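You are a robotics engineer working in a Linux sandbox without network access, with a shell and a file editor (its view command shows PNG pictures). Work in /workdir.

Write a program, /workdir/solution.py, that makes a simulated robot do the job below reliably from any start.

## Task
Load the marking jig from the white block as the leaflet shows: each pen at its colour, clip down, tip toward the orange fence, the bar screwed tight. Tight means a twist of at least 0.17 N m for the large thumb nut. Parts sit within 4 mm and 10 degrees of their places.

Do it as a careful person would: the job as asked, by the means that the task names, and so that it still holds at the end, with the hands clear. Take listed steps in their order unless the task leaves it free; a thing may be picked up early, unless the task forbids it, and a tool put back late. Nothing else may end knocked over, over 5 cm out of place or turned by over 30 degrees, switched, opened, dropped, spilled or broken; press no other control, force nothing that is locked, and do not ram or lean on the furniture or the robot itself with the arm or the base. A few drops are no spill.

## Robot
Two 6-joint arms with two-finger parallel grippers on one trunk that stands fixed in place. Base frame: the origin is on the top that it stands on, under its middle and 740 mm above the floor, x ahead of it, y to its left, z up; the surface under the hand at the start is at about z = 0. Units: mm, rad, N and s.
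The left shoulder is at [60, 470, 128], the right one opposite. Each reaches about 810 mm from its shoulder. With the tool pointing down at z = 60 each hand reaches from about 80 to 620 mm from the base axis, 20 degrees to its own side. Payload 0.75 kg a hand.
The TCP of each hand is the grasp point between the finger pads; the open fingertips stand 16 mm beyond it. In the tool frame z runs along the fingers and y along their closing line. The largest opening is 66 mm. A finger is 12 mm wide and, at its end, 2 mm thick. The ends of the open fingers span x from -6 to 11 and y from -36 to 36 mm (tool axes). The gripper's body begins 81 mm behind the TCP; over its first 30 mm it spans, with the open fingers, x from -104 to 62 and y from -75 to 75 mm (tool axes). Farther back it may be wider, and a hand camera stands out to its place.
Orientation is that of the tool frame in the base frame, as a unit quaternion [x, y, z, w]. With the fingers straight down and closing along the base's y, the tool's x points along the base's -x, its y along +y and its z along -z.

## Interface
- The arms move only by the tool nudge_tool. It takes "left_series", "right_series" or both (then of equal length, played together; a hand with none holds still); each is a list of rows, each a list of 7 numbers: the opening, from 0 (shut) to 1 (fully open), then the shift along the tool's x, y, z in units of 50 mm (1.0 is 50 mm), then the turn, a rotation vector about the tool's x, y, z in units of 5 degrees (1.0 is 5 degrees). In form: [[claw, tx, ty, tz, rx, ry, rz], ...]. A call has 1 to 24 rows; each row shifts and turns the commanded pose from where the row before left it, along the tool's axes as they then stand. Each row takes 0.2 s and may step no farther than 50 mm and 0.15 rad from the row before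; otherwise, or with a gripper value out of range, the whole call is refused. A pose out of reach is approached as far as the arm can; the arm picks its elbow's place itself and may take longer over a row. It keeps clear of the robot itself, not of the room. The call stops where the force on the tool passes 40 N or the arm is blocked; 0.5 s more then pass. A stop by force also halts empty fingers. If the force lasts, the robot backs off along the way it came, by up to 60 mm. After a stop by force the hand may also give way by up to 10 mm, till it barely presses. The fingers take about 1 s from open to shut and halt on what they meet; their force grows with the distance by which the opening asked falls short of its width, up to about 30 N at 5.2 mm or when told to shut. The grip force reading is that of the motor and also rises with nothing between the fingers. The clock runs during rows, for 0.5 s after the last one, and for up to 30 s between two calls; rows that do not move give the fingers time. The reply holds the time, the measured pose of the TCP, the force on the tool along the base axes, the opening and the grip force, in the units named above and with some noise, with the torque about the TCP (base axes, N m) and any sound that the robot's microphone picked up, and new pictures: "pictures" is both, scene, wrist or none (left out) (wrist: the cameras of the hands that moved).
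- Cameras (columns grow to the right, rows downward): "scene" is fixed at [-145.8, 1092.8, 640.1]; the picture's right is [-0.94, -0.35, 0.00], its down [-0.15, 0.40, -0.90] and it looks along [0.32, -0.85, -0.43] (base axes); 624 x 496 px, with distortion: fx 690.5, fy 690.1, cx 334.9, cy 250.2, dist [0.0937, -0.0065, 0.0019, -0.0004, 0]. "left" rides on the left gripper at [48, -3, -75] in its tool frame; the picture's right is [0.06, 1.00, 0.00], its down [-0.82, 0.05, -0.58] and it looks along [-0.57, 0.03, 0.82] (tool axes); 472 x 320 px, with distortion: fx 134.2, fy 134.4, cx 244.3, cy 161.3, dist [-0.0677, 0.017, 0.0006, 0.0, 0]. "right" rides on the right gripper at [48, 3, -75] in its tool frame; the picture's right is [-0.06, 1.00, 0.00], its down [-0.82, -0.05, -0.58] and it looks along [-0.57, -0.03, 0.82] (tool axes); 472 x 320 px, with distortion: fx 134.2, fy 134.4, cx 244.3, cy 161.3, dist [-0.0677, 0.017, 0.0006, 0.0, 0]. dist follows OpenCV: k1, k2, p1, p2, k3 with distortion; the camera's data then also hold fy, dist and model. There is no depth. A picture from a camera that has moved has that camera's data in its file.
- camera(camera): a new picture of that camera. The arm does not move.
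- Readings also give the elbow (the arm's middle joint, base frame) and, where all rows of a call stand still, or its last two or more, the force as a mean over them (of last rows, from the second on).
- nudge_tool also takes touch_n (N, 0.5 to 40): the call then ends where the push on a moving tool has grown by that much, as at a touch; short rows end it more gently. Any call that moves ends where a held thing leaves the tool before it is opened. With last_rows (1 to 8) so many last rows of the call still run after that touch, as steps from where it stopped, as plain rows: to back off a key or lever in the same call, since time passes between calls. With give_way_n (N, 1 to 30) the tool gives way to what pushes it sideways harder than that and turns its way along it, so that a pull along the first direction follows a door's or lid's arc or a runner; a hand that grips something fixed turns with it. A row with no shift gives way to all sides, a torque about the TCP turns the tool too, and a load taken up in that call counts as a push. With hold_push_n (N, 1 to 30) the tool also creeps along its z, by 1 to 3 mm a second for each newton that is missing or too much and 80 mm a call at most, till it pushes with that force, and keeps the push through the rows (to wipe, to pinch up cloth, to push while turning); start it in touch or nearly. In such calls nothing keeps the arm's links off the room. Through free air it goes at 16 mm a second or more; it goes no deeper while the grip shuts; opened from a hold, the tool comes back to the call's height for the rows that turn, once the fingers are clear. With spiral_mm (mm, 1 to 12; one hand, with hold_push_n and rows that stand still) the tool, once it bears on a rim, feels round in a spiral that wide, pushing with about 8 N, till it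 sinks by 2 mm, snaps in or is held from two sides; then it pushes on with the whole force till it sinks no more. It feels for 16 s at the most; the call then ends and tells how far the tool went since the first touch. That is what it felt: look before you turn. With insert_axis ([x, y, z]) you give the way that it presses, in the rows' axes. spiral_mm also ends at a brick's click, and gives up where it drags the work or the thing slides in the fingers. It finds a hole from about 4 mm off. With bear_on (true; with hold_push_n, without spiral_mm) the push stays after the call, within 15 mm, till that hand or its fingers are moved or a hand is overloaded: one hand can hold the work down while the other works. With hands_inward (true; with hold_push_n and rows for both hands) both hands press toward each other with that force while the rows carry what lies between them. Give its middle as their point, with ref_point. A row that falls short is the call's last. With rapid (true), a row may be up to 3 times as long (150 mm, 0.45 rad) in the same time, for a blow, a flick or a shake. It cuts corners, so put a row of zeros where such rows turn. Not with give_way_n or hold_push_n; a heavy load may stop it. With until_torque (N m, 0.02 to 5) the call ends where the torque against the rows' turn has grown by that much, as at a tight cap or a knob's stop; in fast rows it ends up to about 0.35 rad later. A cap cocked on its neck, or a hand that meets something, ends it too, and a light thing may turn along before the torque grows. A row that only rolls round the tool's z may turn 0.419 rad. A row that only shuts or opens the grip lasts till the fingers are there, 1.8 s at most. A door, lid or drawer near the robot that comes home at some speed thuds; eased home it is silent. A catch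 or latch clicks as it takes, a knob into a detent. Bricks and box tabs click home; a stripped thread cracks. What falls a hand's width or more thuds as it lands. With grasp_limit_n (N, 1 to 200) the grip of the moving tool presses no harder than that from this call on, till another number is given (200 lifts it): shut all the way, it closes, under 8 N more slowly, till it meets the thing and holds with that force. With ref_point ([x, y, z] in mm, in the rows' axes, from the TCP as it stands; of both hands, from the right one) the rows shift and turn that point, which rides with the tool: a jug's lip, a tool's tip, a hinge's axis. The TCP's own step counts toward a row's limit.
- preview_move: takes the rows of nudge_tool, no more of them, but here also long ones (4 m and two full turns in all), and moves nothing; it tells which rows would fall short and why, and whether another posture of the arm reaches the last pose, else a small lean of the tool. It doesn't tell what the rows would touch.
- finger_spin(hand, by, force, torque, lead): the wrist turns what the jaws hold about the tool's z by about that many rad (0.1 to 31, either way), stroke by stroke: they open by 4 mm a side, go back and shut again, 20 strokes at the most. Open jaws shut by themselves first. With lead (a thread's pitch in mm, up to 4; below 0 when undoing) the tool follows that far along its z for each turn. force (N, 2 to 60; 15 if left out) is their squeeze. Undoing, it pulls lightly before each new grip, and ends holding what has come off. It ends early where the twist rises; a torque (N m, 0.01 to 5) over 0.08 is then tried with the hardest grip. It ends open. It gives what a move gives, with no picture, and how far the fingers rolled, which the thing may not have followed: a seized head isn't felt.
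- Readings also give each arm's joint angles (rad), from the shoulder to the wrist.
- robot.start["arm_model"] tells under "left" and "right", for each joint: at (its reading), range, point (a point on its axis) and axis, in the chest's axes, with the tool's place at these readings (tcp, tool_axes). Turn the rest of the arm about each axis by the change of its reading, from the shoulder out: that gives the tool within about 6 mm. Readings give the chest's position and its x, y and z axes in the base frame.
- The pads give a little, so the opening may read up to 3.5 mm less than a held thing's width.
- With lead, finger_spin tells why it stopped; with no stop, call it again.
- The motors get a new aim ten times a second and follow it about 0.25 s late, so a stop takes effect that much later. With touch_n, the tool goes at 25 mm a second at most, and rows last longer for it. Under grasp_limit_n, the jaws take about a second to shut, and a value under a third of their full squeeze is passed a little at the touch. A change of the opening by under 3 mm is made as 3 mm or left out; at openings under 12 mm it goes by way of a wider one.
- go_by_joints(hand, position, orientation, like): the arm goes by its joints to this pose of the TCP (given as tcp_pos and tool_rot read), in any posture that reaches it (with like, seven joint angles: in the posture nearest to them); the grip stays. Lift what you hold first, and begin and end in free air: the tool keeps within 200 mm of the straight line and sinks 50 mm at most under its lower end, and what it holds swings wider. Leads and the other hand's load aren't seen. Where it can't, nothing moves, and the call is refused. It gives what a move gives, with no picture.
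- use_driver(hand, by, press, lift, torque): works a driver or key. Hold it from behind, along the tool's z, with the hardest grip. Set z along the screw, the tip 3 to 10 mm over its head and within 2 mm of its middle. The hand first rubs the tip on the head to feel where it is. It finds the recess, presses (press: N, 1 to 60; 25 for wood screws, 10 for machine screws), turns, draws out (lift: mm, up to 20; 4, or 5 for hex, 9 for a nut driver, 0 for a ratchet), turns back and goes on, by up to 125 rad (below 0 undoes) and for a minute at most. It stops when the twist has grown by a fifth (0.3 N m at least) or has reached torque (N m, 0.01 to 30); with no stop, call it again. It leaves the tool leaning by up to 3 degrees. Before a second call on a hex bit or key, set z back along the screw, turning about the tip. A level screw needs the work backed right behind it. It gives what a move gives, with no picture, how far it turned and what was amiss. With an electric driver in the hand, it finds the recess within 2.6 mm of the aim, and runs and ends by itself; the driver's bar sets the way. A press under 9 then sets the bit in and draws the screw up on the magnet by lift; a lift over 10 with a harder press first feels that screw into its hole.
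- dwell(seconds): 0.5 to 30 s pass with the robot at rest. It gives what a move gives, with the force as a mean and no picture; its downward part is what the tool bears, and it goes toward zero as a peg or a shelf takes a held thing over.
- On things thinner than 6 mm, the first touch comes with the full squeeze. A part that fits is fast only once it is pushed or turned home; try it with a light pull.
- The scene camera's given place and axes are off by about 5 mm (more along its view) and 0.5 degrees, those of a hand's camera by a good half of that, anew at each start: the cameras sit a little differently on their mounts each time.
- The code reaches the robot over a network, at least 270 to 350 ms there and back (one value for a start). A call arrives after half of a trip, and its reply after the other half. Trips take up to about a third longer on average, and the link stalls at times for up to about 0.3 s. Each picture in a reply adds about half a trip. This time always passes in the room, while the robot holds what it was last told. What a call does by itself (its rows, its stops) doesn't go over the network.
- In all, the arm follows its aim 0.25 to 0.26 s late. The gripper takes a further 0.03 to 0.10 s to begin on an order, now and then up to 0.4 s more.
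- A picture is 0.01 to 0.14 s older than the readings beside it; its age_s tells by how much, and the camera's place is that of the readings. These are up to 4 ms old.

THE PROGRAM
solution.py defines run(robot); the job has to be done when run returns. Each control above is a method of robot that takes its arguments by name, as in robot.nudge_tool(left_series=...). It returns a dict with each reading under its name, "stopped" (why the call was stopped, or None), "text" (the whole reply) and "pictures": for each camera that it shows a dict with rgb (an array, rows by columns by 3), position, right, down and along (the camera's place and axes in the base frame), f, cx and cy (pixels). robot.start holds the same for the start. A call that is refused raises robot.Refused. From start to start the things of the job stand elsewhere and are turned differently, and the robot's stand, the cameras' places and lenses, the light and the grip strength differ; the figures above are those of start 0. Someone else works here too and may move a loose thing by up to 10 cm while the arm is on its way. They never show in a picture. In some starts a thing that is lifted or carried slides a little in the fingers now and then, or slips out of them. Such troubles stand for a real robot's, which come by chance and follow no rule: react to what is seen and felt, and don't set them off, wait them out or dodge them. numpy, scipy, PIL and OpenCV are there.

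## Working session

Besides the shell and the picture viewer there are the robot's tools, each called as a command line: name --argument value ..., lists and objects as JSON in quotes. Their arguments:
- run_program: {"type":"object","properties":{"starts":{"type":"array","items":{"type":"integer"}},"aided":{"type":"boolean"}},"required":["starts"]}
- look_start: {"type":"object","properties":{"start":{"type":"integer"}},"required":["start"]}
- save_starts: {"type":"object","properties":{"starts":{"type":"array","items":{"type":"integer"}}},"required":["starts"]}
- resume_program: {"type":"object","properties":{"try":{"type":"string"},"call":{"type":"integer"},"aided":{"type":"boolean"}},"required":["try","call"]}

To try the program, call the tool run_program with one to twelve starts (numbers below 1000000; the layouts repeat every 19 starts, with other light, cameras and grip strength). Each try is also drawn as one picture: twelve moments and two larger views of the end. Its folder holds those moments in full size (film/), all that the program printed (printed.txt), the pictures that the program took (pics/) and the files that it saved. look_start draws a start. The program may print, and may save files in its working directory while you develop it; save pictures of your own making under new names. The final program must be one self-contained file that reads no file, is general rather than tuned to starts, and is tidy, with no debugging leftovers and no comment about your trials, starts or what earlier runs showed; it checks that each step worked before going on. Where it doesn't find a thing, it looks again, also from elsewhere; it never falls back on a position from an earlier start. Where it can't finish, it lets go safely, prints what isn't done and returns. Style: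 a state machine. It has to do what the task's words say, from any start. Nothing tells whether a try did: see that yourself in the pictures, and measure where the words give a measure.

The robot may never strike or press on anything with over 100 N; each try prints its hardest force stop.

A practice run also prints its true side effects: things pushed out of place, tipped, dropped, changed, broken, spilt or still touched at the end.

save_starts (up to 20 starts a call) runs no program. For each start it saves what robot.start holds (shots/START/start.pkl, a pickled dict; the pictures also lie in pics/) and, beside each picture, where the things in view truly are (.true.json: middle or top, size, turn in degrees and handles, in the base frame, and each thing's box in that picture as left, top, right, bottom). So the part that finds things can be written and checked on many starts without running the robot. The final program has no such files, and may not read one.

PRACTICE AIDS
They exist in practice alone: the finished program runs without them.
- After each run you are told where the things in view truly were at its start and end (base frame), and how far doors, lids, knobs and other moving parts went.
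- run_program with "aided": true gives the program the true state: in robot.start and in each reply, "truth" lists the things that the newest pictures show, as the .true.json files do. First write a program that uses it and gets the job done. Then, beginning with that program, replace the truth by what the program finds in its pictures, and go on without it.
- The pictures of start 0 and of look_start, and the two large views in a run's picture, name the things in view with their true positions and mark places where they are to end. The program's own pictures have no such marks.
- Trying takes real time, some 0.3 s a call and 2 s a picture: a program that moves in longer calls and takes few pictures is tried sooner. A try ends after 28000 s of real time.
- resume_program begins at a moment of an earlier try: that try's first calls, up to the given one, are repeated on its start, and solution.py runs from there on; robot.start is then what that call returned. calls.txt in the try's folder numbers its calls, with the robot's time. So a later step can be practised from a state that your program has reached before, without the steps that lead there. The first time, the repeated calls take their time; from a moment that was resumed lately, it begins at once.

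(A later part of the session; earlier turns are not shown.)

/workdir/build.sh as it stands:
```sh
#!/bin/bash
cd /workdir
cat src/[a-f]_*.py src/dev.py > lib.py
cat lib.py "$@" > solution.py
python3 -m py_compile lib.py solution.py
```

```bash
cd /workdir && ls && wc -l src/*.py && md5sum solution.py old/final_039.py && ls runs | tail -20
```

```text
__pycache__
build.sh
final.py
geo.py
kin.py
lib.py
model.py
old
pics
runs
shots
solution.py
src
start0
tmp
vis.py
   373 src/a_geometry.py
   225 src/b_station.py
   478 src/c_arm.py
   423 src/d_sight.py
    70 src/dev.py
   222 src/e_grips.py
   822 src/f_job.py
    47 src/x0.py
    65 src/x1.py
    29 src/x10.py
    42 src/x11.py
    37 src/x12.py
    15 src/x13.py
    15 src/x14.py
    40 src/x15.py
    59 src/x2.py
    43 src/x3.py
    43 src/x4.py
    12 src/x5.py
     7 src/x6.py
    38 src/x7.py
    22 src/x8.py
    36 src/x9.py
  3163 total
db1700e65e87021f965042607a0c9c99  solution.py
a4f69f47e77e9b44eddd201df263d69f  old/final_039.py
039_start140
039_start141
039_start142
039_start143
039_start144
039_start145
039_start146
039_start147
040_start139
040_start142
040_start143
040_start145
041_start142
041_start148
041_start149
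041_start150
041_start151
041_start152
041_start153
041_start154
```

```bash
cd /workdir && cat src/f_job.py
```

```text
# ----------------------------------------------------------------------------- the job

FIRST_VIEWS = {"left": (340, 150, 310), "right": (330, -260, 300)}
PARKING = {"left": Pose((260, 330, 300), DOWN), "right": Pose((250, -350, 300), DOWN)}
TABLE_VIEWS = [("right", 400, -170), ("right", 130, -180), ("left", 130, 100), ("left", 400, 60)]
PEN_VIEWS = [("left", 300, 60), ("left", 300, 240), ("right", 300, -130)] + TABLE_VIEWS
PEN_WIDTH, BAR_WIDTH, EDGE_WIDTH, NUT_WIDTH = 10.5, 19.5, 11.5, 23.3    # as the opening reads in a full grip
PEN_CREEP = 0.7                                         # how far a pen creeps towards the fence as it is laid down
SNUG_TWIST, TIGHT_TWISTS = 0.12, (0.27, 0.22)           # the second is for fingers that slip at the first
PATIENCE = 10                                           # setbacks in a row before the job is given up


class Job:
    """The state machine: each state is a method that does one step and returns the next state."""

    def __init__(self, robot):
        self.robot, self.station = robot, Station()
        self.arms = {side: Arm(robot, side, self.station) for side in ("right", "left")}
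        self.left = self.arms["left"]
        self.arm, self.thing = None, None       # who works on what
        self.plan = None                        # what the states of one step hand on to each other
        self.pens_checked = False
        self.tight = set()
        self.setbacks, self.best = 0, 0

    def run(self):
        """Steps through the states. Whatever goes wrong in one leads to `recover`, and in the end to `give_up`."""
        state = self.wake_up
        while state:
            trace_state(self, state)
            try:
                state = state()
            except (Trouble, ArithmeticError, LookupError, ValueError, cv2.error) as trouble:
                trace_trouble(trouble)
                print(f"{state.__name__}: {trouble}")
                self.setbacks += 1
                state = self.recover if self.setbacks < PATIENCE else self.give_up

    # ---- helpers

    def other(self, arm):
        return self.arms["left" if arm.side == "right" else "right"]

    def park(self, arm):
        if np.linalg.norm(arm.pose().p - PARKING[arm.side].p) > 30:
            arm.swing(PARKING[arm.side])

    def use(self, arm):
        """Gives the station to this arm."""
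        self.park(self.other(arm))
        self.arm = arm
        return arm

    def lose(self, thing, reason):
        self.station.miss(thing)
        raise Trouble(reason)

    def pinch(self, thing, width):
        """Shuts the working hand on a loose thing; one that the fingers do not find is looked for anew."""
        try:
            self.arm.shut(width)
        except Trouble as trouble:
            self.lose(thing, trouble)

    def open_slots(self):
        slots = [slot for slot in range(len(SLOT_Y)) if not self.station.at("slot", slot)]
        return sorted(slots, key=lambda slot: (COLOURS.index(self.station.strip[slot]), -slot))

    def bar_in_the_way(self):
        points = [bar.pose.outer(y * Y) for bar in self.station.all("bar") for y in range(-160, 161, 20)]
        return any(WALL_X < x < FENCE_X - 10 and abs(y) < 130 for x, y, _ in points)

    def close_look(self, place, distance):
        """A picture of this place from the nearer arm that can take it."""
        for side in ("left", "right") if place[1] > -20 else ("right", "left"):
            for further in (0, 40, 80):
                self.arms[side].opening = FULL_OPENING
                if camera := self.use(self.arms[side]).overlook(place, distance + further):
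                    return camera
        raise Trouble(f"no view of {place.round()}")

    def nut_places(self, camera):
        """Where the picture shows nuts, apart from those on the studs and those printed on the leaflet."""
        camera, leaflet = copy.copy(camera), Solids([self.station.easel])
        for nut in self.station.all("nut"):
            for prism in nut.prisms() if nut.seat else []:
                camera.hide_prism(prism)
        return [place for place in rough_nuts(camera)
                if leaflet.clearance(np.linspace(place, camera.pose.p, 50)).min() > -5]

    def read_clip(self, hole):
        """Middle of the top of the pen in this hole and the heading of its clip; None if there is no pen."""
        arm, signs, tops, eye = self.left, np.zeros(360), [], HOLES[hole]
        arm.opening = 24
        for front in np.array([180, 135, 225, 95]) * DEG:
            if arm.ease(over(eye, 171, front, arm.mount.p)) < 0.02:
                continue
            for move in (arm.swing, arm.slide, arm.slide):
                move(over(eye, 171, front, arm.mount.p))
                camera = arm.look()
                roundness, top = pen_top(camera, hole)
                eye = leaning(hole, top, camera.pose.p[2]) * (1, 1, 0) if roundness > 0.5 else HOLES[hole]
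                if np.linalg.norm((camera.pose.p - eye)[:2]) < 4.5:
                    break
            if roundness < 0.5 and hole_is_empty(camera, hole):
                return None
            tops.append((roundness, top))
            signs += clip_signs(camera, leaning(hole, top, PEN_CLIP_Z)) * np.interp(roundness, (0.4, 0.75), (0.1, 1))
            rival = np.roll(signs, 180 - signs.argmax())[np.abs(np.arange(360) - 180) > 35].max()
            print("   top", hole, signs.argmax(), signs.max().round(2), rival.round(2), top - HOLES[hole], round(roundness, 2))
            if signs.max() > max(0.1, 3 * rival):
                break
        return max(tops, key=lambda top: top[0])[1] * (1, 1, 0), signs.argmax() * DEG

    # ---- states: what comes next

    def decide(self):
        """Picks the first step of the job that is still to be done."""
        station = self.station
        progress = len(self.tight) + sum(bool(thing.seat) and thing.seat[0] != "hole" for thing in station.things)
        if progress > self.best:
            self.setbacks, self.best = 0, progress
        if not all(arm.oriented for arm in self.arms.values()):
            return self.find_station
        if not station.strip:
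            return self.read_strip
        if any(pen.colour is None for pen in station.all("pen")):
            return self.read_block
        if station.unseen:
            return self.check_hole
        if not station.all("bar"):
            return self.survey
        if not station.at("studs", 0):
            if self.pens_checked or self.bar_in_the_way():
                return self.reach_for_bar
            return self.choose_pen if self.open_slots() else self.check_pens
        for side in self.arms:
            if side not in self.tight:
                self.plan = side
                return self.screw_nut if station.at("stud", side) else self.lift_nut
        return self.finish

    def recover(self):
        """Gets the hands free after a setback."""
        reply = self.left.call("dwell", seconds=1.5)
        for arm in self.arms.values():
            arm.note(reply)
            if arm.load and arm.width < 5:
                print(f"the {arm.load.kind} has slipped out of the {arm.side} hand")
                self.pens_checked = False
                if arm.load.kind == "nut" and np.linalg.norm((arm.pose().p - STUDS[arm.side])[:2]) < 10:
                    arm.leave(36, started_nut(arm.side), ("stud", arm.side))
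                else:
                    self.station.miss(arm.load)
                arm.load = None
            if arm.load:
                self.arm, self.thing = arm, arm.load
                return dict(pen=self.put_pen_aside if self.setbacks % 3 == 0 else self.return_pen,
                            bar=self.put_bar_aside, nut=self.hand_nut_over)[arm.load.kind]
        for arm in sorted(self.arms.values(), key=lambda arm: arm.pose().p[2]):
            if arm.oriented:
                arm.open(min(arm.width + 12, FULL_OPENING) if arm.opening == 0 else arm.opening)
                try:
                    self.park(arm)
                except Trouble:
                    arm.slide(arm.pose() @ Pose(-25 * Z), pace=6)
                    raise
        return self.decide

    def finish(self):
        for arm in self.arms.values():
            self.park(arm)
        print("The jig is loaded.")

    def give_up(self):
        """Lets go where things stay put, clears the hands and tells what is left."""
        for arm in self.arms.values():
            with contextlib.suppress(Trouble):
                if arm.load:
                    self.set_down(arm)
            with contextlib.suppress(Trouble):
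                arm.open(min(arm.width + 12, FULL_OPENING))
                self.park(arm)
        left = [f"slot {slot + 1}" for slot in range(len(SLOT_Y)) if not self.station.at("slot", slot)]
        left += [] if self.station.at("studs", 0) else ["the bar"]
        left += [f"the {side} nut" for side in self.arms if side not in self.tight]
        print("Not done:", ", ".join(left) or "clearing the hands")

    def set_down(self, arm):
        """Lowers the load, as it is held, onto whatever lies below it."""
        corners = arm.pose().outer(np.vstack([lattice(prism.corners, 8) for prism in arm.carried()]))
        drop = (corners[:, 2] - Solids(self.station.prisms()).heights(corners)).min()
        arm.slide(arm.pose().moved(-Z * drop), pace=6)
        arm.leave(arm.width + 10, arm.pose() @ arm.held)
        arm.slide(arm.pose().moved(Z * 40))

    # ---- states: getting to know the station

    def wake_up(self):
        for arm in self.arms.values():
            arm.fit_mount(Camera(self.robot.start["pictures"][arm.side]))
            arm.wake()
        self.station.things = [Thing("pen", standing(hole, 0), seat=("hole", hole)) for hole in range(len(HOLES))]
        return self.decide

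    def find_station(self):
        """Has each hand find the jig, from another place after each setback."""
        shift = 20 * self.setbacks * heading(2.4 * self.setbacks)
        lost = [arm for arm in self.arms.values() if not arm.oriented]
        for arm in lost:
            arm.travel([arm.reach(Pose(FIRST_VIEWS[arm.side] + shift, DOWN))])
        for arm in lost:
            arm.look()
        if not all(arm.oriented for arm in lost):
            raise Trouble("the jig is not in view")
        return self.decide

    def read_strip(self):
        """Reads the strip's colours until two views agree."""
        arm, readings = self.use(self.left), []
        for place in ((270, 40, 200), (280, 10, 210), (260, 60, 220), (290, 30, 240)):
            arm.swing(Pose(place, DOWN))
            camera, solids = arm.look(), Solids(self.station.prisms())
            colours = [strip_colour(camera, solids, slot) for slot in range(len(SLOT_Y))]
            if arm.located and None not in colours and colours in readings:
                self.station.strip = colours
                return self.decide
            readings.append(colours)
        raise Trouble("the colour strip is not clear")

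    def read_block(self):
        """Reads the pens' colours from the side, from further places until they match the strip."""
        arm, pens = self.use(self.left), [pen for pen in self.station.all("pen") if pen.colour is None]
        votes = {pen: [] for pen in pens}
        for x in (345, 324, 366, 303):
            arm.swing(Pose.from_axes((x, 255, 95), Z, (0, -1, -0.9)) @ Pose(-arm.mount.p - 160 * Z))
            camera, solids = arm.look(), Solids(self.station.prisms())
            for pen in pens:
                votes[pen] += filter(None, [barrel_colour(camera, solids, pen.seat[1])])
            colours = {pen: Counter(seen).most_common(1)[0][0] for pen, seen in votes.items() if seen}
            if Counter(colours.get(pen, pen.colour) for pen in self.station.all("pen")) == Counter(self.station.strip):
                break
        for pen in pens:
            pen.colour = colours.get(pen, "grey")
        print("   colours", self.station.strip, votes.values())
        return self.decide

    def survey(self):
        """Looks over the table for the easel and for all things whose place is not known."""
        station, views, known = self.station, [], len(self.station.things)
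        shift = 40 * min(self.setbacks, 1) * heading(2.4 * self.setbacks)
        for side, x, y in TABLE_VIEWS:
            self.arms[side].opening = FULL_OPENING
            views += filter(None, [self.use(self.arms[side]).overlook(shift + (x, y, 0), 340)])
        if views and not station.all("bar"):
            stripes = [(*rough_bar(camera, station.prisms(), 20), camera) for camera in views]
            score, pose, camera = max(stripes, key=lambda stripe: stripe[0])
            if score > 0.3:
                station.things.append(Thing("bar", locate_bar(camera, [pose], station.prisms()) or pose))
        for bar in station.all("bar"):
            station.easel = find_easel(views, bar.prisms()[:1]) or station.easel
        for place in itertools.chain(*map(self.nut_places, views)):
            if all(np.linalg.norm((nut.pose.p - place)[:2]) > 28 for nut in station.all("nut")):
                station.things.append(Thing("nut", upright(place * (1, 1, 0))))
        print("   survey", [(t.kind, t.pose.p.round()) for t in station.things if not t.seat], station.easel.corners[[0, 3]].round().tolist())
        if len(station.things) == known:
            raise Trouble("nothing new was found on the table")
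        return self.decide

    # ---- states: the pens

    def choose_pen(self):
        """Takes the pens in the leaflet's order. A stray or missing pen comes first, unless that keeps failing."""
        station, slots, pens = self.station, self.open_slots(), self.station.all("pen")
        strays = [pen for pen in pens if not pen.seat]
        taken = [pen.pose.outer(z * Z) for pen in strays for z in range(-70, 71, 10)]
        stock = [station.at("hole", hole) for hole in reversed(range(len(HOLES))) if station.at("hole", hole)]
        ready = [(slot, pen) for slot in slots for pen in stock if pen.colour == station.strip[slot]
                 and not any(WALL_X < x < FENCE_X and abs(y - SLOT_Y[slot]) < 16 for x, y, _ in taken)]
        if not ready or self.setbacks < 4:
            if strays:
                self.thing = max(strays, key=lambda pen: pen.pose.p[2])
                return self.lift_stray
            if len(pens) < len(SLOT_Y) or not ready or ready[0][0] != slots[0]:
                return self.search_pens
        slot, self.thing = ready[0]
        self.plan = (slot, *plan_pen(self.use(self.left), self.thing, slot))
        return self.turn_pen

    def turn_pen(self):
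        """Turns the pen in its hole until its clip points away from where the hand will come from."""
        arm, pen, (_, _, goal) = self.left, self.thing, self.plan
        axis = HOLES[pen.seat[1]]
        for _ in range(5):
            seen = self.read_clip(pen.seat[1])
            if seen is None:
                self.lose(pen, f"there is no pen in hole {pen.seat[1]}")
< truncated lines 300-512 >
...N_OPENING, standing(hole, 0), ("hole", hole))
        arm.slide(arm.pose() @ Pose(-35 * Z))
        return self.decide

    def put_pen_aside(self):
        """Lays the held pen on the free table, to take it anew."""
        arm = self.arm
        pose = plan_aside(arm, self.left)
        arm.swing(pose.moved(Z * 30))
        arm.slide(pose, pace=5)
        arm.leave(PEN_OPENING, pose @ arm.held)
        arm.slide(pose.moved(Z * 40))
        self.setbacks += 1
        return self.decide

    # ---- states: the bar

    def find_bar(self, bar):
        """Pose of the bar by close looks (None if it is not there), and whether a hole has shown that it lies flat."""
        others, camera = self.station.prisms(but=bar), self.close_look(bar.pose.p, 240)
        score, rough = rough_bar(camera, others, bar.pose.p[2])
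        guesses = [rough, along_bar(bar.pose)] if score > 0.3 else [along_bar(bar.pose)]
        flat = locate_bar(camera, guesses, others)
        edgeways = locate_bar(camera, [guess @ ON_EDGE for guess in guesses], others)
        pose = flat or guesses[0]
        ends = [pose.outer(way * 130 * Y) for way in (1, -1)]
        for end in sorted(ends, key=lambda end: -end[1] * np.sign(self.arm.pose().p[1] - pose.p[1])):
            with contextlib.suppress(Trouble):
                camera = self.close_look(end, 170)
                pose = locate_bar(camera, [pose], others, 0.5) or bar_at_rest(pose, Solids(others))
                if (shift := bar_shift(camera, pose, 50)) is not None:
                    print("   bar shift", shift)
                    pose = pose @ Pose(shift * Y)
                    return locate_bar(camera, [pose], others, 0.5) or pose, True
        return edgeways or flat or (bar_at_rest(rough, Solids(others)) if score > 0.5 else None), False

    def reach_for_bar(self):
        """Finds the bar and brings the open fingers over it; where a last look keeps failing, they feel for it."""
        station, bar = self.station, self.station.all("bar")[0]
        pose, clear = self.find_bar(bar)
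        if (clear and not self.open_slots() and np.linalg.norm(pose.minus(bar_seat(pose)) * (1, 1, 0, 0, 0, 150)) < 4
                and bar_on_studs(self.arm.look(), bar_seat(pose), station.prisms(but=bar))):
            bar.pose, bar.seat = bar_seat(pose), ("studs", 0)
            return self.decide
        for _ in range(3):
            if pose is None:
                self.lose(bar, "the bar is not where it was seen")
            bar.pose = pose
            plan = plan_bar(self.arms.values(), bar)
            if plan is None:
                self.lose(bar, "no grip for the bar")
            arm, style, opening = plan
            print("   bar plan", arm.side, np.array(style), opening)
            self.use(arm).opening = opening
            arm.swing((along_bar(bar.pose) @ rod_grip(*style)).moved(Z * 35))
            pose = locate_bar(arm.look(), [bar.pose, bar.pose @ ON_EDGE], station.prisms(but=bar), 0.5)
            steady = pose and np.linalg.norm(pose.minus(bar.pose) * (1, 1, 1, 50, 50, 50)) < 2.5
            if steady or self.setbacks > 1:
                bar.pose = pose if steady else bar.pose
                self.thing, self.plan = bar, (style, clear and steady and style[4] == BAR_RISE)
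                return self.lift_bar
        raise Trouble("the bar's place is not clear")

    def lift_bar(self):
        """Lifts the bar; unless it is known to lie flat and deep in the fingers, only to lay it aside."""
        arm, bar, (style, sure) = self.arm, self.thing, self.plan
        grasp = along_bar(bar.pose) @ rod_grip(*style)
        arm.slide(grasp, pace=6)
        arm.settle(grasp)
        arm.shut(BAR_WIDTH, EDGE_WIDTH)
        edgeways = arm.width < 16
        middle = Pose(4 * Z * (int(edgeways) - int(on_edge(bar.pose))))
        arm.take(bar, squared_grip(*style).inverse() @ (middle @ ON_EDGE if edgeways else middle))
        self.plan = bar_seat(bar.pose)
        if abs(style[1]) > BAR_BALANCE:
            return self.drag_bar
        arm.slide(arm.pose().moved(Z * 70), pace=8)
        return self.lay_bar if self.pens_checked and sure and not edgeways else self.put_bar_aside

    def drag_bar(self):
        """Pulls the bar by an end away from what keeps the fingers from its middle."""
        arm = self.arm
        try:
            arm.slide(arm.pose().moved(plan_drag(arm)), pace=3)
        finally:
            arm.leave(30, arm.pose() @ arm.held)
            arm.slide(arm.pose().moved(Z * 40))
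        raise Trouble("the bar had to be dragged clear")

    def watch_bar(self, holder, watcher):
        """Finds how the bar lies in the fingers: the holding hand sees its middle, the other hand one end."""
        camera, others, fits = holder.look(), self.station.prisms(), []
        for pitch in (0, -3, 3, -6, 6, -9, 9):
            start = holder.pose() @ holder.held @ rotation(X, pitch * DEG)
            prior = own_spread(start, (0.6, 0.3, 0.8), (0.9, 0.5, 0.6))
            pose, match = locate_thing(camera, BAR, start, others, prior, 12)
            fits.append((match.good - 0.05 * (pitch != 0) - 0.005 * abs(pitch), pose, match))
        good, pose, match = max(fits, key=lambda fit: fit[0])
        print("   watch", pose.minus(holder.pose() @ holder.held) / [1, 1, 1, DEG, DEG, DEG], round(good, 2), "at", pose.p)
        camera = watcher.look()
        shift = bar_shift(camera, pose, 30)
        if good < 0.33 or shift is None:
            raise Trouble("the bar does not lie in the fingers as it should")
        prior = 4 * match.cov + own_spread(pose, (0.1, 1.2, 0.2), (0.2, 0.1, 0.02))
        pose, match = locate_thing(camera, BAR, pose @ Pose(shift * Y), others, prior, 8)
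        print("   watch", shift, round(match.good, 2), "at", pose.p)
        holder.held = holder.pose().inverse() @ pose

    def lay_bar(self):
        """Threads the held bar onto both studs and lets it down."""
        arm, seat = self.arm, self.plan
        watcher = self.other(arm)

        def place(rise):
            return seat.moved(Z * rise) @ arm.held.inverse()

        arm.swing(place(45))
        arm.look()
        arm.slide(place(32), pace=4)
        watcher.opening = FULL_OPENING
        watcher.swing(Pose(STUDS[watcher.side] + (45, 0, 135), DOWN))
        for _ in range(4):
            self.watch_bar(arm, watcher)
            arm.slide(place(29), pace=3)
            arm.settle(place(29), (0.6, 0.6, 1.5), (0.6, 1.2, 0.2))
            arm.slide(place(24), pace=2)
            arm.wriggle(place(12))
            arm.slide(place(1), pace=3)
            height = arm.pose().outer(arm.held.p)[2] - seat.p[2]
            print("   bar height", height.round(1), arm.reply[arm.side + "_ft_force"])
            if height < 5:
                break
            arm.slide(arm.pose().moved(Z * 42), pace=5)
        else:
            raise Trouble("the bar does not go onto the studs")
        arm.leave(30, seat, ("studs", 0))
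        arm.slide(arm.pose().moved(Z * 50))
        if any(bar_on_studs(looker.look(), seat, self.station.prisms(but=self.thing)) for looker in (arm, watcher)):
            return self.decide
        self.thing.seat = None
        raise Trouble("the bar does not lie on the studs")

    def put_bar_aside(self):
        """Lays the held bar down flat, to take it anew."""
        arm = self.use(self.arm)
        arm.slide(arm.pose().moved(Z * 25), pace=6)
        flat, pose = plan_bar_aside(arm)
        arm.swing(pose.moved(Z * 30))
        arm.slide(pose, pace=5)
        arm.leave(arm.width + 7, flat)
        arm.slide(pose @ Pose(-25 * Z), pace=5)
        return self.decide

    # ---- states: the nuts

    def lift_nut(self):
        """Takes a nut: straight, by the stud's own arm, if it can; else in any way, to hand it over."""
        station, own = self.station, self.arms[self.plan]
        nuts = [nut for nut in station.all("nut") if not nut.seat]
        if not nuts:
            return self.survey
        nut = min(nuts, key=lambda nut: own.chain.sign * nut.pose.p[1])
        for _ in range(3):
            camera = self.close_look(nut.pose.p, 170)
            places = [place for place in self.nut_places(camera) if np.linalg.norm((place - nut.pose.p)[:2]) < 30]
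            place = min(places, key=lambda place: np.linalg.norm(place - nut.pose.p), default=nut.pose.p)
            if np.linalg.norm((place - nut.pose.p)[:2]) < 12:
                break
            nut.pose = Pose(place, nut.pose.R)
        pose = nut_from_above(camera, place, Solids(station.prisms(but=nut)))
        if pose is None or not places and pose.R[2, 2] < 0.9:
            self.lose(nut, "the nut is not where it was seen")
        if nut.pose.R[2, 2] < -0.9 and pose.R[2, 2] > 0.9:
            pose = Pose(pose.p, nut.pose.R)
        nut.pose = pose
        plan = plan_nut(own, self.other(own), nut)
        if plan is None:
            self.lose(nut, f"no grip for the nut at {pose.p.round()}")
        arm, grasp, opening, straight = plan
        self.use(arm).opening = opening
        print("   nut plan", pose.p, pose.R[:, 2], arm.side, straight, grasp.R[:, 2], grasp.R[:, 0], arm.opening)
        arm.swing(grasp @ Pose(-40 * Z))
        grasp = grasp.moved(self.follow_nut(arm.look(), nut))
        arm.slide(grasp.moved(Z * 7), pace=6)
        arm.settle(grasp.moved(Z * 7), (1, 1, 3))
        arm.slide(grasp, pace=3)
        arm.settle(grasp, (1.5, 1.5, 2), tries=3)
        self.pinch(nut, NUT_WIDTH)
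        camera, held = arm.look(), grasp.inverse() @ nut.pose
        if straight:
            self.follow_nut(camera, nut)
            if nut_is_flipped(camera, nut.pose.p + NUT_HALF * Z):
                nut.pose = nut.pose @ rotation(X, np.pi)
                raise Trouble("the nut stands on its head")
        self.thing = nut
        arm.take(nut, Pose(arm.pose().inner(nut.pose.p) * (1, straight, 1), held.R))
        arm.slide(arm.pose().moved(Z * 45), pace=10)
        return self.set_nut if straight else self.hand_nut_over

    def follow_nut(self, camera, nut):
        """Corrects the place of a nut by its hole, if that faces up; returns the correction."""
        if abs(nut.pose.R[2, 2]) < 0.9:
            return np.zeros(3)
        hole = nut_hole(camera, nut.pose.p + NUT_HALF * Z)
        if hole is None:
            self.lose(nut, "the nut is no longer there")
        shift = hole - NUT_HALF * Z - nut.pose.p
        print("   nut shift", shift)
        nut.pose = nut.pose.moved(shift)
        return shift

    def hand_nut_over(self):
        """Sets the held nut down on the table, as upright as it can, where the stud's own arm can take it."""
        arm = self.use(self.arm)
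        arm.slide(arm.pose().moved(Z * 12), pace=6)
        pose, after = plan_handover(arm, self.arms[self.plan])
        print("   handover", after.p, after.R[:, 2], pose.R[:, 2])
        arm.swing(pose.moved(Z * 30))
        arm.look()
        arm.slide(pose, pace=5)
        arm.leave(38, after)
        arm.slide(pose.moved(Z * 45))
        return self.decide

    def watch_nut(self, arm):
        """Makes sure that the nut has not slid in the fingers."""
        camera = arm.look()
        top = arm.pose().outer(arm.held.p - NUT_HALF * Z)
        hole = nut_hole(camera, top)
        print("   hole in hand", None if hole is None else hole - top)
        if hole is None or np.linalg.norm(hole - top) > 1.2:
            raise Trouble("the nut has slid in the fingers")

    def set_nut(self):
        """Sets the nut on its stud, where it sinks by the length of the thread's lead-in."""
        arm = self.arm
        seat = started_nut(arm.side).p

        def place(rise):
            return Pose(seat + Z * rise - DOWN @ arm.held.p, DOWN)

        arm.swing(place(30))
        self.watch_nut(arm)
        for attempt in range(6):
            aside = 0.8 * min(attempt // 2, 1) * heading(2.4 * attempt)
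            arm.slide(place(11).moved(aside), pace=4)
            self.watch_nut(arm)
            arm.settle(place(9).moved(aside), (0.5, 0.5, 1.5), tries=8)
            arm.slide(place(0).moved(aside), pace=3)
            miss = arm.pose().outer(arm.held.p) - seat
            print("   nut on", miss)
            if miss[2] < 2.5:
                self.watch_nut(arm)
                arm.roll(arm.chain.sign * (2.7 * arm.chain.sign - arm.q[5]), 0.3)
                arm.leave(36, started_nut(arm.side), ("stud", arm.side))
                return self.screw_nut
        raise Trouble("the nut does not go onto the stud")

    def gauge_nut(self, arm, nut):
        """Measures how high the nut stands on its stud."""
        for _ in range(3):
            height = nut_on_stud(arm.look(), STUDS[arm.side])
            print("   height", height, nut.pose.p[2])
            if height and height < NUT_STARTED_Z + 3:
                nut.pose = Pose(STUDS[arm.side] + Z * max(height, NUT_HOME_Z))
                return
            arm.roll(-0.8 * np.sign(arm.q[5]) * arm.chain.sign, 0.4)
        self.lose(nut, f"the nut is not on the {arm.side} stud")

    def screw_nut(self):
        """Runs the nut down stroke by stroke, slowly near the end, and tightens it."""
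        arm = self.use(self.arms[self.plan])
        nut, sign = self.station.at("stud", arm.side), arm.chain.sign
        arm.opening = 36
        if np.linalg.norm(arm.pose().p - nut.pose.p) > 20:
            arm.swing(Pose(nut.pose.p + 40 * Z, DOWN))
            self.gauge_nut(arm, nut)
            arm.slide(Pose(nut.pose.p + SCREW_DEPTH * Z, DOWN), pace=6)
        snug, slipped = False, False
        for stroke in range(16):
            arm.roll((-1.0 if snug else -2.8) - sign * arm.q[5], 0.4)
            if stroke % 4 == 0 or snug:
                self.gauge_nut(arm, nut)
            arm.settle(Pose.from_axes(nut.pose.p + SCREW_DEPTH * Z, arm.pose().R[:, 0], -Z))
            arm.steady()
            arm.shut(NUT_WIDTH)
            start = arm.q[5]
            if snug:
                free = arm.roll(1.2, 0.04, until_torque=TIGHT_TWISTS[slipped])
                slipped = slipped or free
            else:
                stride = 0.4 if nut.pose.p[2] > NUT_HOME_Z + 1.2 else 0.12
                free = arm.roll(2.8 - sign * start, stride, until_torque=SNUG_TWIST)
            turns = sign * (arm.q[5] - start) / (2 * np.pi)
            nut.pose = Pose(nut.pose.p - Z * min(turns, nut.pose.p[2] - NUT_HOME_Z))
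            print("   stroke", stroke, snug, free, round(turns, 3), nut.pose.p[2].round(2), arm.pose().p - STUDS[arm.side], arm.width, arm.reply[arm.side + "_torque"])
            arm.open(36)
            if snug and not free:
                break
            snug = not free
        else:
            raise Trouble("the nut does not get tight")
        if nut.pose.p[2] > NUT_HOME_Z + 2:
            raise Trouble("the nut jams above the bar")
        self.tight.add(arm.side)
        arm.slide(arm.pose().moved(Z * 50))
        return self.decide


def run(robot):
    Job(robot).run()
```

```bash
cd /workdir && sed -n 288,520p src/f_job.py
```

```text
        slot, self.thing = ready[0]
        self.plan = (slot, *plan_pen(self.use(self.left), self.thing, slot))
        return self.turn_pen

    def turn_pen(self):
        """Turns the pen in its hole until its clip points away from where the hand will come from."""
        arm, pen, (_, _, goal) = self.left, self.thing, self.plan
        axis = HOLES[pen.seat[1]]
        for _ in range(5):
            seen = self.read_clip(pen.seat[1])
            if seen is None:
                self.lose(pen, f"there is no pen in hole {pen.seat[1]}")
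            top, clip = seen
            if abs(wrap(goal - clip)) < 7 * DEG:
                return self.lift_pen
            step = np.clip(wrap(goal - clip), -125 * DEG, 125 * DEG)
            front = max((clip, clip + np.pi), key=lambda angle: min(0.3, arm.ease(
                *[over(axis, 137, angle + share * step) for share in np.linspace(0, 1, 12)])) - 0.01 * np.cos(angle))
            arm.swing(over(top, 171, front))
            arm.slide(over(top, 137, front), pace=8)
            arm.settle(over(top, 137, front), (2, 2, 3), (3, 3, 3))
            arm.shut(PEN_WIDTH, force=12)
            arm.slide(over(axis, 137, front + step))
            arm.open(24)
            arm.slide(over(axis, 171, front + step))
        raise Trouble("the pen's clip does not come round")

    def lift_pen(self):
        """Makes sure of the pen's colour, takes it from the side and draws it out of the block."""
        arm, pen, (_, grip, clip) = self.left, self.thing, self.plan
        stand = standing(pen.seat[1], clip)
        grasp = stand @ grip.inverse()
        arm.opening = PEN_OPENING
        arm.swing(grasp @ Pose(-35 * Z))
        colour = barrel_colour(arm.look(), Solids(self.station.prisms()), pen.seat[1])
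        if colour not in (None, pen.colour):
            pen.colour = colour
            raise Trouble(f"the pen in hole {pen.seat[1]} is {colour}")
        arm.slide(grasp, pace=8)
        arm.settle(grasp, (1.2, 1.2, 2))
        arm.shut(PEN_WIDTH)
        arm.look()
        arm.take(pen, grip.moved((arm.pose().inner(stand.p) - grip.p) * (1, 0, 1)))
        arm.slide(arm.pose().moved(Z * 55), pace=10)
        return self.lay_pen

    def check_hold(self, arm, sure=True):
        """Looks at the held pen; tells whether it has slid, and then takes note of how it lies."""
        camera = arm.look()
        pose, match = locate_held_pen(camera, arm.pose() @ arm.held, arm.load.colour, arm.pose().R[:, 2], sure)
        step = (arm.pose().inverse() @ pose).minus(arm.held) * (1, 0, 1, 0, 1, 0)
        print("   hold", step[:3], round(step[4] / DEG, 1), round(match.good, 2))
        if match.good < 0.45:
            raise Trouble("the pen does not lie in the fingers as it should")
        slid = np.linalg.norm(step[:3]) > 1.5 or abs(step[4]) > 3 * DEG
        if slid:
            arm.held = arm.held.nudged(step)
        return slid

    def lay_pen(self):
        """Lays the held pen in its slot; it comes down anew if its clip or an end has caught on something."""
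        arm, slot = self.left, self.plan[0]

        def place(rise):
            return lying(slot).moved(Z * rise - X * PEN_CREEP) @ arm.held.inverse()

        arm.swing(place(32))
        self.check_hold(arm)
        for _ in range(3):
            arm.slide(place(14), pace=5)
            arm.settle(place(14), (0.8, 1.3, 3))
            if not self.check_hold(arm):
                break
        if not roomy(arm.obstacles(), 18, place(0), -2.5):
            raise Trouble("the pen has slid too far to be laid down")
        for attempt in range(3):
            if attempt:
                arm.slide(place(14), pace=5)
            arm.settle(place(14), (0.9, 1.5, 3))
            arm.slide(place(0), pace=4)
            print("   down", arm.pose().p - place(0).p)
            if arm.pose().p[2] < place(3.5).p[2]:
                break
        arm.leave(18, lying(slot), ("slot", slot))
        arm.slide(place(40))
        self.check_seat(self.thing)
        return self.decide

    def check_seat(self, pen):
        """Makes sure from right above that the pen lies deep in its slot."""
        arm, slot = self.left, pen.seat[1]
        for rise in (15, -8, 0):
            pose, seated = pen_in_slot(arm.look(), slot, pen.colour)
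            if seated:
                return
            arm.slide(arm.pose().moved(Z * rise))
        if pose is None:
            self.lose(pen, f"the pen is not in slot {slot + 1}")
        pen.pose, pen.seat = pose, None
        raise Trouble(f"the pen does not lie right in slot {slot + 1}")

    def check_pens(self):
        """Looks over the row once more, before the bar covers it."""
        arm, doubted = self.use(self.left), self.station.all("pen")
        arm.opening = 18
        for middle in (2, 7):
            arm.swing(slot_view(arm, middle))
            camera = arm.look()
            doubted = [pen for pen in doubted
                       if abs(pen.seat[1] - middle) > 2 or not pen_in_slot(camera, pen.seat[1], pen.colour)[1]]
        for pen in doubted:
            arm.swing(slot_view(arm, pen.seat[1]))
            self.check_seat(pen)
        self.pens_checked = True
        return self.decide

    def check_hole(self):
        """Looks whether a lost pen has fallen into a hole."""
        station, hole = self.station, max(self.station.unseen)
        self.use(self.left)
        try:
            if station.missing() and self.read_clip(hole):
                station.things.append(Thing("pen", standing(hole, 0), station.missing()[0], ("hole", hole)))
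        finally:
            station.unseen.discard(hole)
        return self.decide

    def search_pens(self):
        """Looks for a missing pen wherever it may lie."""
        station, pens = self.station, self.station.all("pen")
        if len(pens) == len(SLOT_Y):
            for pen in pens:
                pen.colour = None if pen.seat[0] == "hole" else pen.colour
            raise Trouble("the pens' colours do not match the strip")
        shift, inspected = 30 * (self.setbacks > 1) * heading(2.4 * self.setbacks), []
        for side, x, y in PEN_VIEWS:
            self.arms[side].opening = FULL_OPENING
            camera = self.use(self.arms[side]).overlook(shift + (x, y, 0), 290)
            for colour in sorted(set(station.missing())) if camera else []:
                places = [stripe.p for _, stripe in rough_pens(camera, station.prisms(), colour, camera.pose.p, 220)]
                for place in places:
                    if all(np.linalg.norm(place - other) > 30 for tried, other in inspected if tried == colour):
                        inspected.append((colour, place))
                        if pen := self.inspect(place, colour):
                            station.things.append(pen)
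                            return self.decide
        station.unseen = set(station.free_holes())
        raise Trouble("a pen is missing")

    def inspect(self, place, colour):
        """A pen of this colour that a close look shows about this place, if there is one.

        Shadows and the jig's teeth can look like the untinted pens, so these have to show their dots."""
        best = (0.85 if colour in ("grey", "black") else 0.55) - 0.02 * self.setbacks, None
        with contextlib.suppress(Trouble):
            camera, prisms = self.close_look(place, 180), self.station.prisms()
            for score, stripe in rough_pens(camera, prisms, colour, place, 100):
                good, pose = find_pen(camera, stripe, colour, Solids(prisms))
                known = any(same_line(pen.pose, pose) for pen in self.station.all("pen"))
                clearness = good + 0.5 * score + 3 * dottedness(camera, pose)
                print("   clearness", round(clearness, 2), known)
                if good > 0.45 and clearness > best[0] and not known and lying_colour(camera, pose) == colour:
                    best = clearness, Thing("pen", pose, colour)
        return best[1]

    def lift_stray(self):
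        """Picks up a pen that lies where it should not."""
        pen = self.thing
        for _ in range(3):
            plan = plan_stray(self.arms.values(), pen)
            if plan is None:
                self.lose(pen, f"no grip for the {pen.colour} pen")
            arm, style, opening = plan
            print("   stray plan", arm.side, np.array(style), opening)
            self.use(arm).opening = opening
            arm.swing((along_pen(pen.pose) @ rod_grip(*style)).moved(Z * 40))
            good, pose = find_pen(arm.look(), along_pen(pen.pose), pen.colour, Solids(self.station.prisms(but=pen)))
            if good < 0.55:
                self.lose(pen, f"the {pen.colour} pen is not where it was seen")
            step, pen.pose = along_pen(pose).minus(along_pen(pen.pose)), pose
            if np.linalg.norm(step * (1, 1, 1, 50, 50, 50)) < 5:
                break
        else:
            self.lose(pen, f"the place of the {pen.colour} pen is not clear")
        grasp = along_pen(pose) @ rod_grip(*style)
        arm.slide(grasp.moved(Z * 14), pace=8)
        arm.settle(grasp.moved(Z * 14), (1.5, 1.5, 3))
        arm.slide(grasp, pace=4)
        self.pinch(pen, PEN_WIDTH + 1.5)
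        held = grasp.inverse() @ pose
        arm.take(pen, Pose(held.p * (1, 0, 1), held.R))
        arm.slide(grasp.moved(Z * 40), pace=8)
        return self.return_pen

    def return_pen(self):
        """Stands the held pen in a free hole, where its clip can be seen and turned.

        The camera cannot tell well how far from it the tip is, so the tip feels for the hole along that line."""
        arm, taken = self.arm, self.arm.held
        self.check_hold(arm, sure=False)
        arm.held = taken
        plan = plan_return(arm)
        if plan is None:
            return self.put_pen_aside
        stand, hole = plan

        def place(rise, further=0):
            pose = stand.moved(Z * rise) @ arm.held.inverse()
            return pose.moved(further * unit(pose.R[:, 2] * (1, 1, 0)))

        arm.swing(place(58))
        self.check_hold(arm, sure=False)
        for further in (0, -6, 6, -12, 12):
            arm.slide(place(49, further), pace=4)
            arm.settle(place(49, further), (1.2, 1.2, 3))
            arm.slide(place(29, further), pace=4)
            print("   into hole", further, arm.pose().p - place(29, further).p)
            if arm.pose().p[2] < place(35).p[2]:
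                break
            arm.slide(place(52, further), pace=4)
        else:
            raise Trouble("the pen does not go into the hole")
        arm.wriggle(place(15, further))
        arm.open(16)
        arm.leave(PEN_OPENING, standing(hole, 0), ("hole", hole))
        arm.slide(arm.pose() @ Pose(-35 * Z))
        return self.decide

    def put_pen_aside(self):
        """Lays the held pen on the free table, to take it anew."""
        arm = self.arm
        pose = plan_aside(arm, self.left)
        arm.swing(pose.moved(Z * 30))
```

```bash
cd /workdir && cat src/x15.py && cat src/dev.py && cat build.sh && grep -n "" runs/041_start142/log.txt | wc -l && grep -n -i -B12 -A10 "force" runs/041_start142/log.txt | cut -c1-220 | head -150
```

```text
import random
CHANCE = dict(pen=0.7, bar=0.0, nut=0.0)
SPAN = dict(pen=(3, 40), bar=(8, 30), nut=(6, 24))
STOP_AT = "reach_for_bar"
_take, _nudge = Arm.take, Arm.nudge
DICE = random.Random(0)
LAST = [False]
LEFT = dict(pen=2, bar=0, nut=0)
def take(self, thing, held):
    stray = thing.kind == "pen" and not thing.seat
    _take(self, thing, held)
    self.drop_in = None
    if not stray and thing.colour in ('grey', 'black') and LEFT[thing.kind] > 0 and DICE.random() < CHANCE[thing.kind]:
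        self.drop_in = DICE.randint(*SPAN[thing.kind])
    if not stray: LAST[0] = False
def nudge(self, rows, aim, **options):
    if self.load and getattr(self, "drop_in", None) is not None:
        if len(rows) > self.drop_in:
            k, self.drop_in = self.drop_in, None
            LEFT[self.load.kind] -= 1
            rows = rows[:k] + [[0.1 + self.width / 66, 0, 0, 0, 0, 0, 0]] * 2 + [[0.0] * 7] * 2
            self.note(self.call("nudge_tool", **{self.side + "_series": rows}))
            where = self.pose() @ self.held
            self.wake()
            raise Trouble(f"TEST DROP {self.load.colour or self.load.kind} row {k} at {where.p.round()} {where.R[:, 2]} w {self.width}")
        self.drop_in -= len(rows)
    return _nudge(self, rows, aim, **options)
Arm.take, Arm.nudge = take, nudge
_wake_up = Job.wake_up
def wake_up(self):
    DICE.seed(int(np.asarray(self.robot.start["pictures"]["left"]["rgb"]).sum()))
    return _wake_up(self)
Job.wake_up = wake_up
if STOP_AT:
    _stop = getattr(Job, STOP_AT)
    def finish_early(self):
        if not self.pens_checked: return _stop(self)
        print("early finish")
    setattr(Job, STOP_AT, finish_early)


import pickle, time
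np.set_printoptions(precision=2, suppress=True, linewidth=200)
import builtins, os
say = builtins.print
def print(*a, **k):
    if os.path.exists("/workdir/build.sh") and os.getcwd().startswith("/workdir") and "runs" not in os.getcwd() and __name__ == "lib":
        return say(*a, **k)
    with open("log.txt", "a") as f: say(*a, file=f, **k)
COUNT = [0]
def overlay(camera, match=None, k=3):
    im = np.clip(camera.rgb * (0.75 + 0.25 * camera.mask[..., None]), 0, 255).astype(np.uint8)
    im = cv2.resize(im, None, fx=k, fy=k, interpolation=cv2.INTER_CUBIC)
    if match is not None and hasattr(match, "edges"):
        for p, ok in zip(match.edges.pixels, match.fits):
            cv2.circle(im, tuple((((p + .5) * k - .5) * 16).round().astype(int)), 16, (0, 255, 0) if ok else (255, 0, 255), -1, cv2.LINE_AA, 4)
    return im[..., ::-1]
def slim(camera):
    c = copy.copy(camera); c.rgb = camera.rgb.astype(np.uint8); c.mask = camera.mask.astype(np.uint8)
    d = dict(c.__dict__); d["pose"] = (c.pose.p, c.pose.R); return d
OFFSET = np.zeros(3)
def truths(arm):
    return [dict(t, centre=np.array(t["centre"]) - OFFSET) for t in getattr(arm, "last_truth", None) or []]
def trace(arm, camera, located, match):
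    COUNT[0] += 1
    tool = (located.pose @ arm.mount.inverse()).minus(camera.pose @ arm.mount.inverse())
    note = ""
    if arm.load and truths(arm):
        c = arm.pose().outer(arm.held.p)
        t = min(truths(arm), key=lambda t: np.linalg.norm(t["centre"] - c))
        note = f"HELD {t['name'][-3:]} {arm.pose().R.T @ (t['centre'] - c)} tilt {t['tilt']} yaw {t['yaw']}"
    print(f"look {COUNT[0]} {arm.side} t={arm.reply['t']:.0f} n={match.count} good={match.good:.2f} tool {tool[:3].round(1)} {(tool[3:]/DEG).round(1)}", note)
    c = copy.copy(located); c.mask = arm.last_mask
    pickle.dump(dict(cam=slim(c), side=arm.side, q=arm.q, width=arm.width, mount=(arm.mount.p, arm.mount.R), truth=truths(arm), error=arm.error, tool_before=(arm.pose().p, arm.pose().R),
                     strip=arm.station.strip, things=[(t.kind, t.pose.p, t.pose.R, t.colour, t.seat) for t in arm.station.things if t.pose],
                     held=arm.load and (arm.load.kind, arm.held.p, arm.held.R, arm.load.colour)), open(f"look{COUNT[0]:03d}.pkl", "wb"))
def trace_settle(arm, pose, miss):
    m = pose.minus(arm.pose())
    print("      settle", miss[:3].round(1), "->", m[:3].round(1), (m[3:] / DEG).round(1))
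def trace_move(arm, aim):
    r = arm.reply
    with open("moves.pkl", "ab") as f: pickle.dump(dict(side=arm.side, aim=aim, q=arm.q.copy(), dir=arm.direction.copy(), t=r["t"], F=r[arm.side + "_ft_force"], T=r[arm.side + "_torque"], stopped=r["stopped"], load=bool(arm.load), w=arm.width, text=r["text"][-200:]), f)
    if r["stopped"]: print("      STOP", r["t"], r["stopped"])
    if "heard" in r["text"] or "sound" in r["text"]: print("      SOUND", r["t"], r["text"][-160:])
def trace_state(job, state):
    if all(a.oriented for a in job.arms.values()) and not job.station.strip:
        OFFSET[:2] = (-sum(a.error[:2] for a in job.arms.values()) / 100).round() * 50
    if state.__name__ not in ("decide", "choose_pen"):
        print("==", state.__name__, "t", max(a.reply["t"] for a in job.arms.values()), "calls", CALLS[0], "cpu", round(time.process_time()), job.plan[0] if isinstance(job.plan, tuple) else "")
def trace_trouble(trouble):
    import traceback
    if not isinstance(trouble, Trouble): print("UNFORESEEN", traceback.format_exc())
CALLS = [0]
_call, _picture = Arm.call, Arm.picture
def call(self, control, **k):
    CALLS[0] += 1
    r = _call(self, control, **k)
    if control == "camera": self.last_truth = r.get("truth")
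    return r
def picture(self):
    c = _picture(self); self.last_mask = c.mask; return c
Arm.call, Arm.picture = call, picture
_run = run
def run(robot):
    import traceback
    try: _run(robot)
    except Exception: print(traceback.format_exc()); say(traceback.format_exc()[-600:])
    lines = [l for l in open("log.txt") if not l.startswith((" ", "look", "=="))]
    say("".join(l[:150].rstrip() + "\n" for l in [l for l in lines if 'slipped out' not in l][:7] + lines[7:][-1:]))
#!/bin/bash
cd /workdir
cat src/[a-f]_*.py src/dev.py > lib.py
cat lib.py "$@" > solution.py
python3 -m py_compile lib.py solution.py
481
174-   top 7 172 0.63 0.02 [ -0.5    0.25 134.  ] 0.98
175-look 71 left t=659 n=206 good=0.91 tool [ 0.7  0.  -0.6] [ 0.   0.2 -0.1] 
176-look 72 left t=662 n=214 good=0.89 tool [-0.1  0.6 -0.2] [ 0.   0.1 -0. ] 
177-   top 7 269 0.9 0.02 [ -3.   -2.5 134. ] 0.91
178-== lift_pen t 661.5 calls 321 cpu 44 8
179-look 73 left t=669 n=242 good=0.72 tool [-0.9  0.6 -0.5] [-0.1  0.1  0.2] 
180-look 74 left t=674 n=222 good=0.77 tool [-1.3  0.2 -0. ] [ 0.  -0.1  0.2] 
181-lift_pen: TEST DROP grey row 5 at [343. 279. 112.] [ 0.    0.01 -1.  ] w 10.6
182-== recover t 678.7 calls 329 cpu 45 8
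183-== return_pen t 681.0 calls 330 cpu 45 8
184-look 75 left t=681 n=221 good=0.89 tool [ 0.8  0.  -0.1] [-0.3 -0.  -0.1] HELD pen [29.54  1.55 17.88] tilt 2 yaw 102.0
185-   hold [ 5.92 -0.   -1.52] -4.3 0.48
186:      STOP 684.1 stopped in row 5 (left hand): the force on the tool passed its limit at 50 N (the readings are from after the stop); the commanded pose is now the measured one
187:return_pen: stopped in row 5 (left hand): the force on the tool passed its limit at 50 N (the readings are from after the stop); the commanded pose is now the measured one
188-== recover t 685.2 calls 333 cpu 46 8
189-== return_pen t 687.5 calls 334 cpu 46 8
190-look 76 left t=688 n=158 good=0.89 tool [0.4 1.  0. ] [-0.2  0.  -0.2] HELD pen [31.22  0.9  14.96] tilt 6 yaw 107.0
191-   hold [ 3.46 -0.    5.25] 15.6 0.51
192:      STOP 690.4 stopped in row 4 (left hand): the force on the tool passed its limit at 47 N (the readings are from after the stop); the commanded pose is now the measured one
193:return_pen: stopped in row 4 (left hand): the force on the tool passed its limit at 47 N (the readings are from after the stop); the commanded pose is now the measured one
194-== recover t 691.5 calls 337 cpu 47 8
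195-== put_pen_aside t 693.9 calls 338 cpu 47 8
196-== turn_pen t 707.4 calls 343 cpu 48 7
197-look 77 left t=716 n=245 good=0.90 tool [ 0.7  0.7 -0.7] [-0.1  0.2 -0.1] 
198-   top 2 186 0.45 0.05 [ -0.5    0.25 134.  ] 0.98
199-look 78 left t=738 n=253 good=0.89 tool [ 1.   0.5 -0.7] [-0.2  0.2  0.1] 
200-look 79 left t=740 n=215 good=0.88 tool [ 0.4  0.2 -0. ] [-0.1  0.2  0. ] 
201-   top 2 79 0.37 0.02 [  2.75   1.   134.  ] 0.99
202-== lift_pen t 740.0 calls 359 cpu 48 7
203-look 80 left t=747 n=186 good=0.76 tool [-1.2 -0.2 -0. ] [-0.3  0.1 -0.2] 
```

```bash
cd /workdir && ls runs/039_start139 | head -20; for d in runs/0[2-4]*_start*; do f=$d/log.txt; [ -f $f ] || f=$d/printed.txt; if ! grep -q "TEST DROP" $f 2>/dev/null; then n=$(grep -c "slipped out\|left the tool" $f 2>/dev/null); if [ "$n" != "0" ] && [ -n "$n" ]; then echo "$d: $(grep -h 'slipped out\|left the tool' $f | cut -c1-110 | head -4 | tr '\n' '|')"; fi; fi; done
```

```text
calls.txt
film
film.png
pics
printed.txt
solution.py
runs/020_start71:       STOP 887.3 stopped in row 7 (right hand): the held thing left the tool; the commanded pose is now the me|lift_nut: stopped in row 7 (right hand): the held thing left the tool; the commanded pose is now the measured |the nut has slipped out of the right hand|
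runs/039_start139: lift_nut: stopped in row 6 (right hand): the held thing left the tool; the commanded pose is now the measured |the nut has slipped out of the right hand|
runs/039_start143: put_bar_aside: stopped in row 8 (right hand): the held thing left the tool; the commanded pose is now the meas|the bar has slipped out of the right hand|
runs/039_start145: set_nut: stopped in row 7 (right hand): the held thing left the tool; the commanded pose is now the measured o|the nut has slipped out of the right hand|set_nut: stopped in row 1 (left hand): the held thing left the tool; the commanded pose is now the measured on|the nut has slipped out of the left hand|
```

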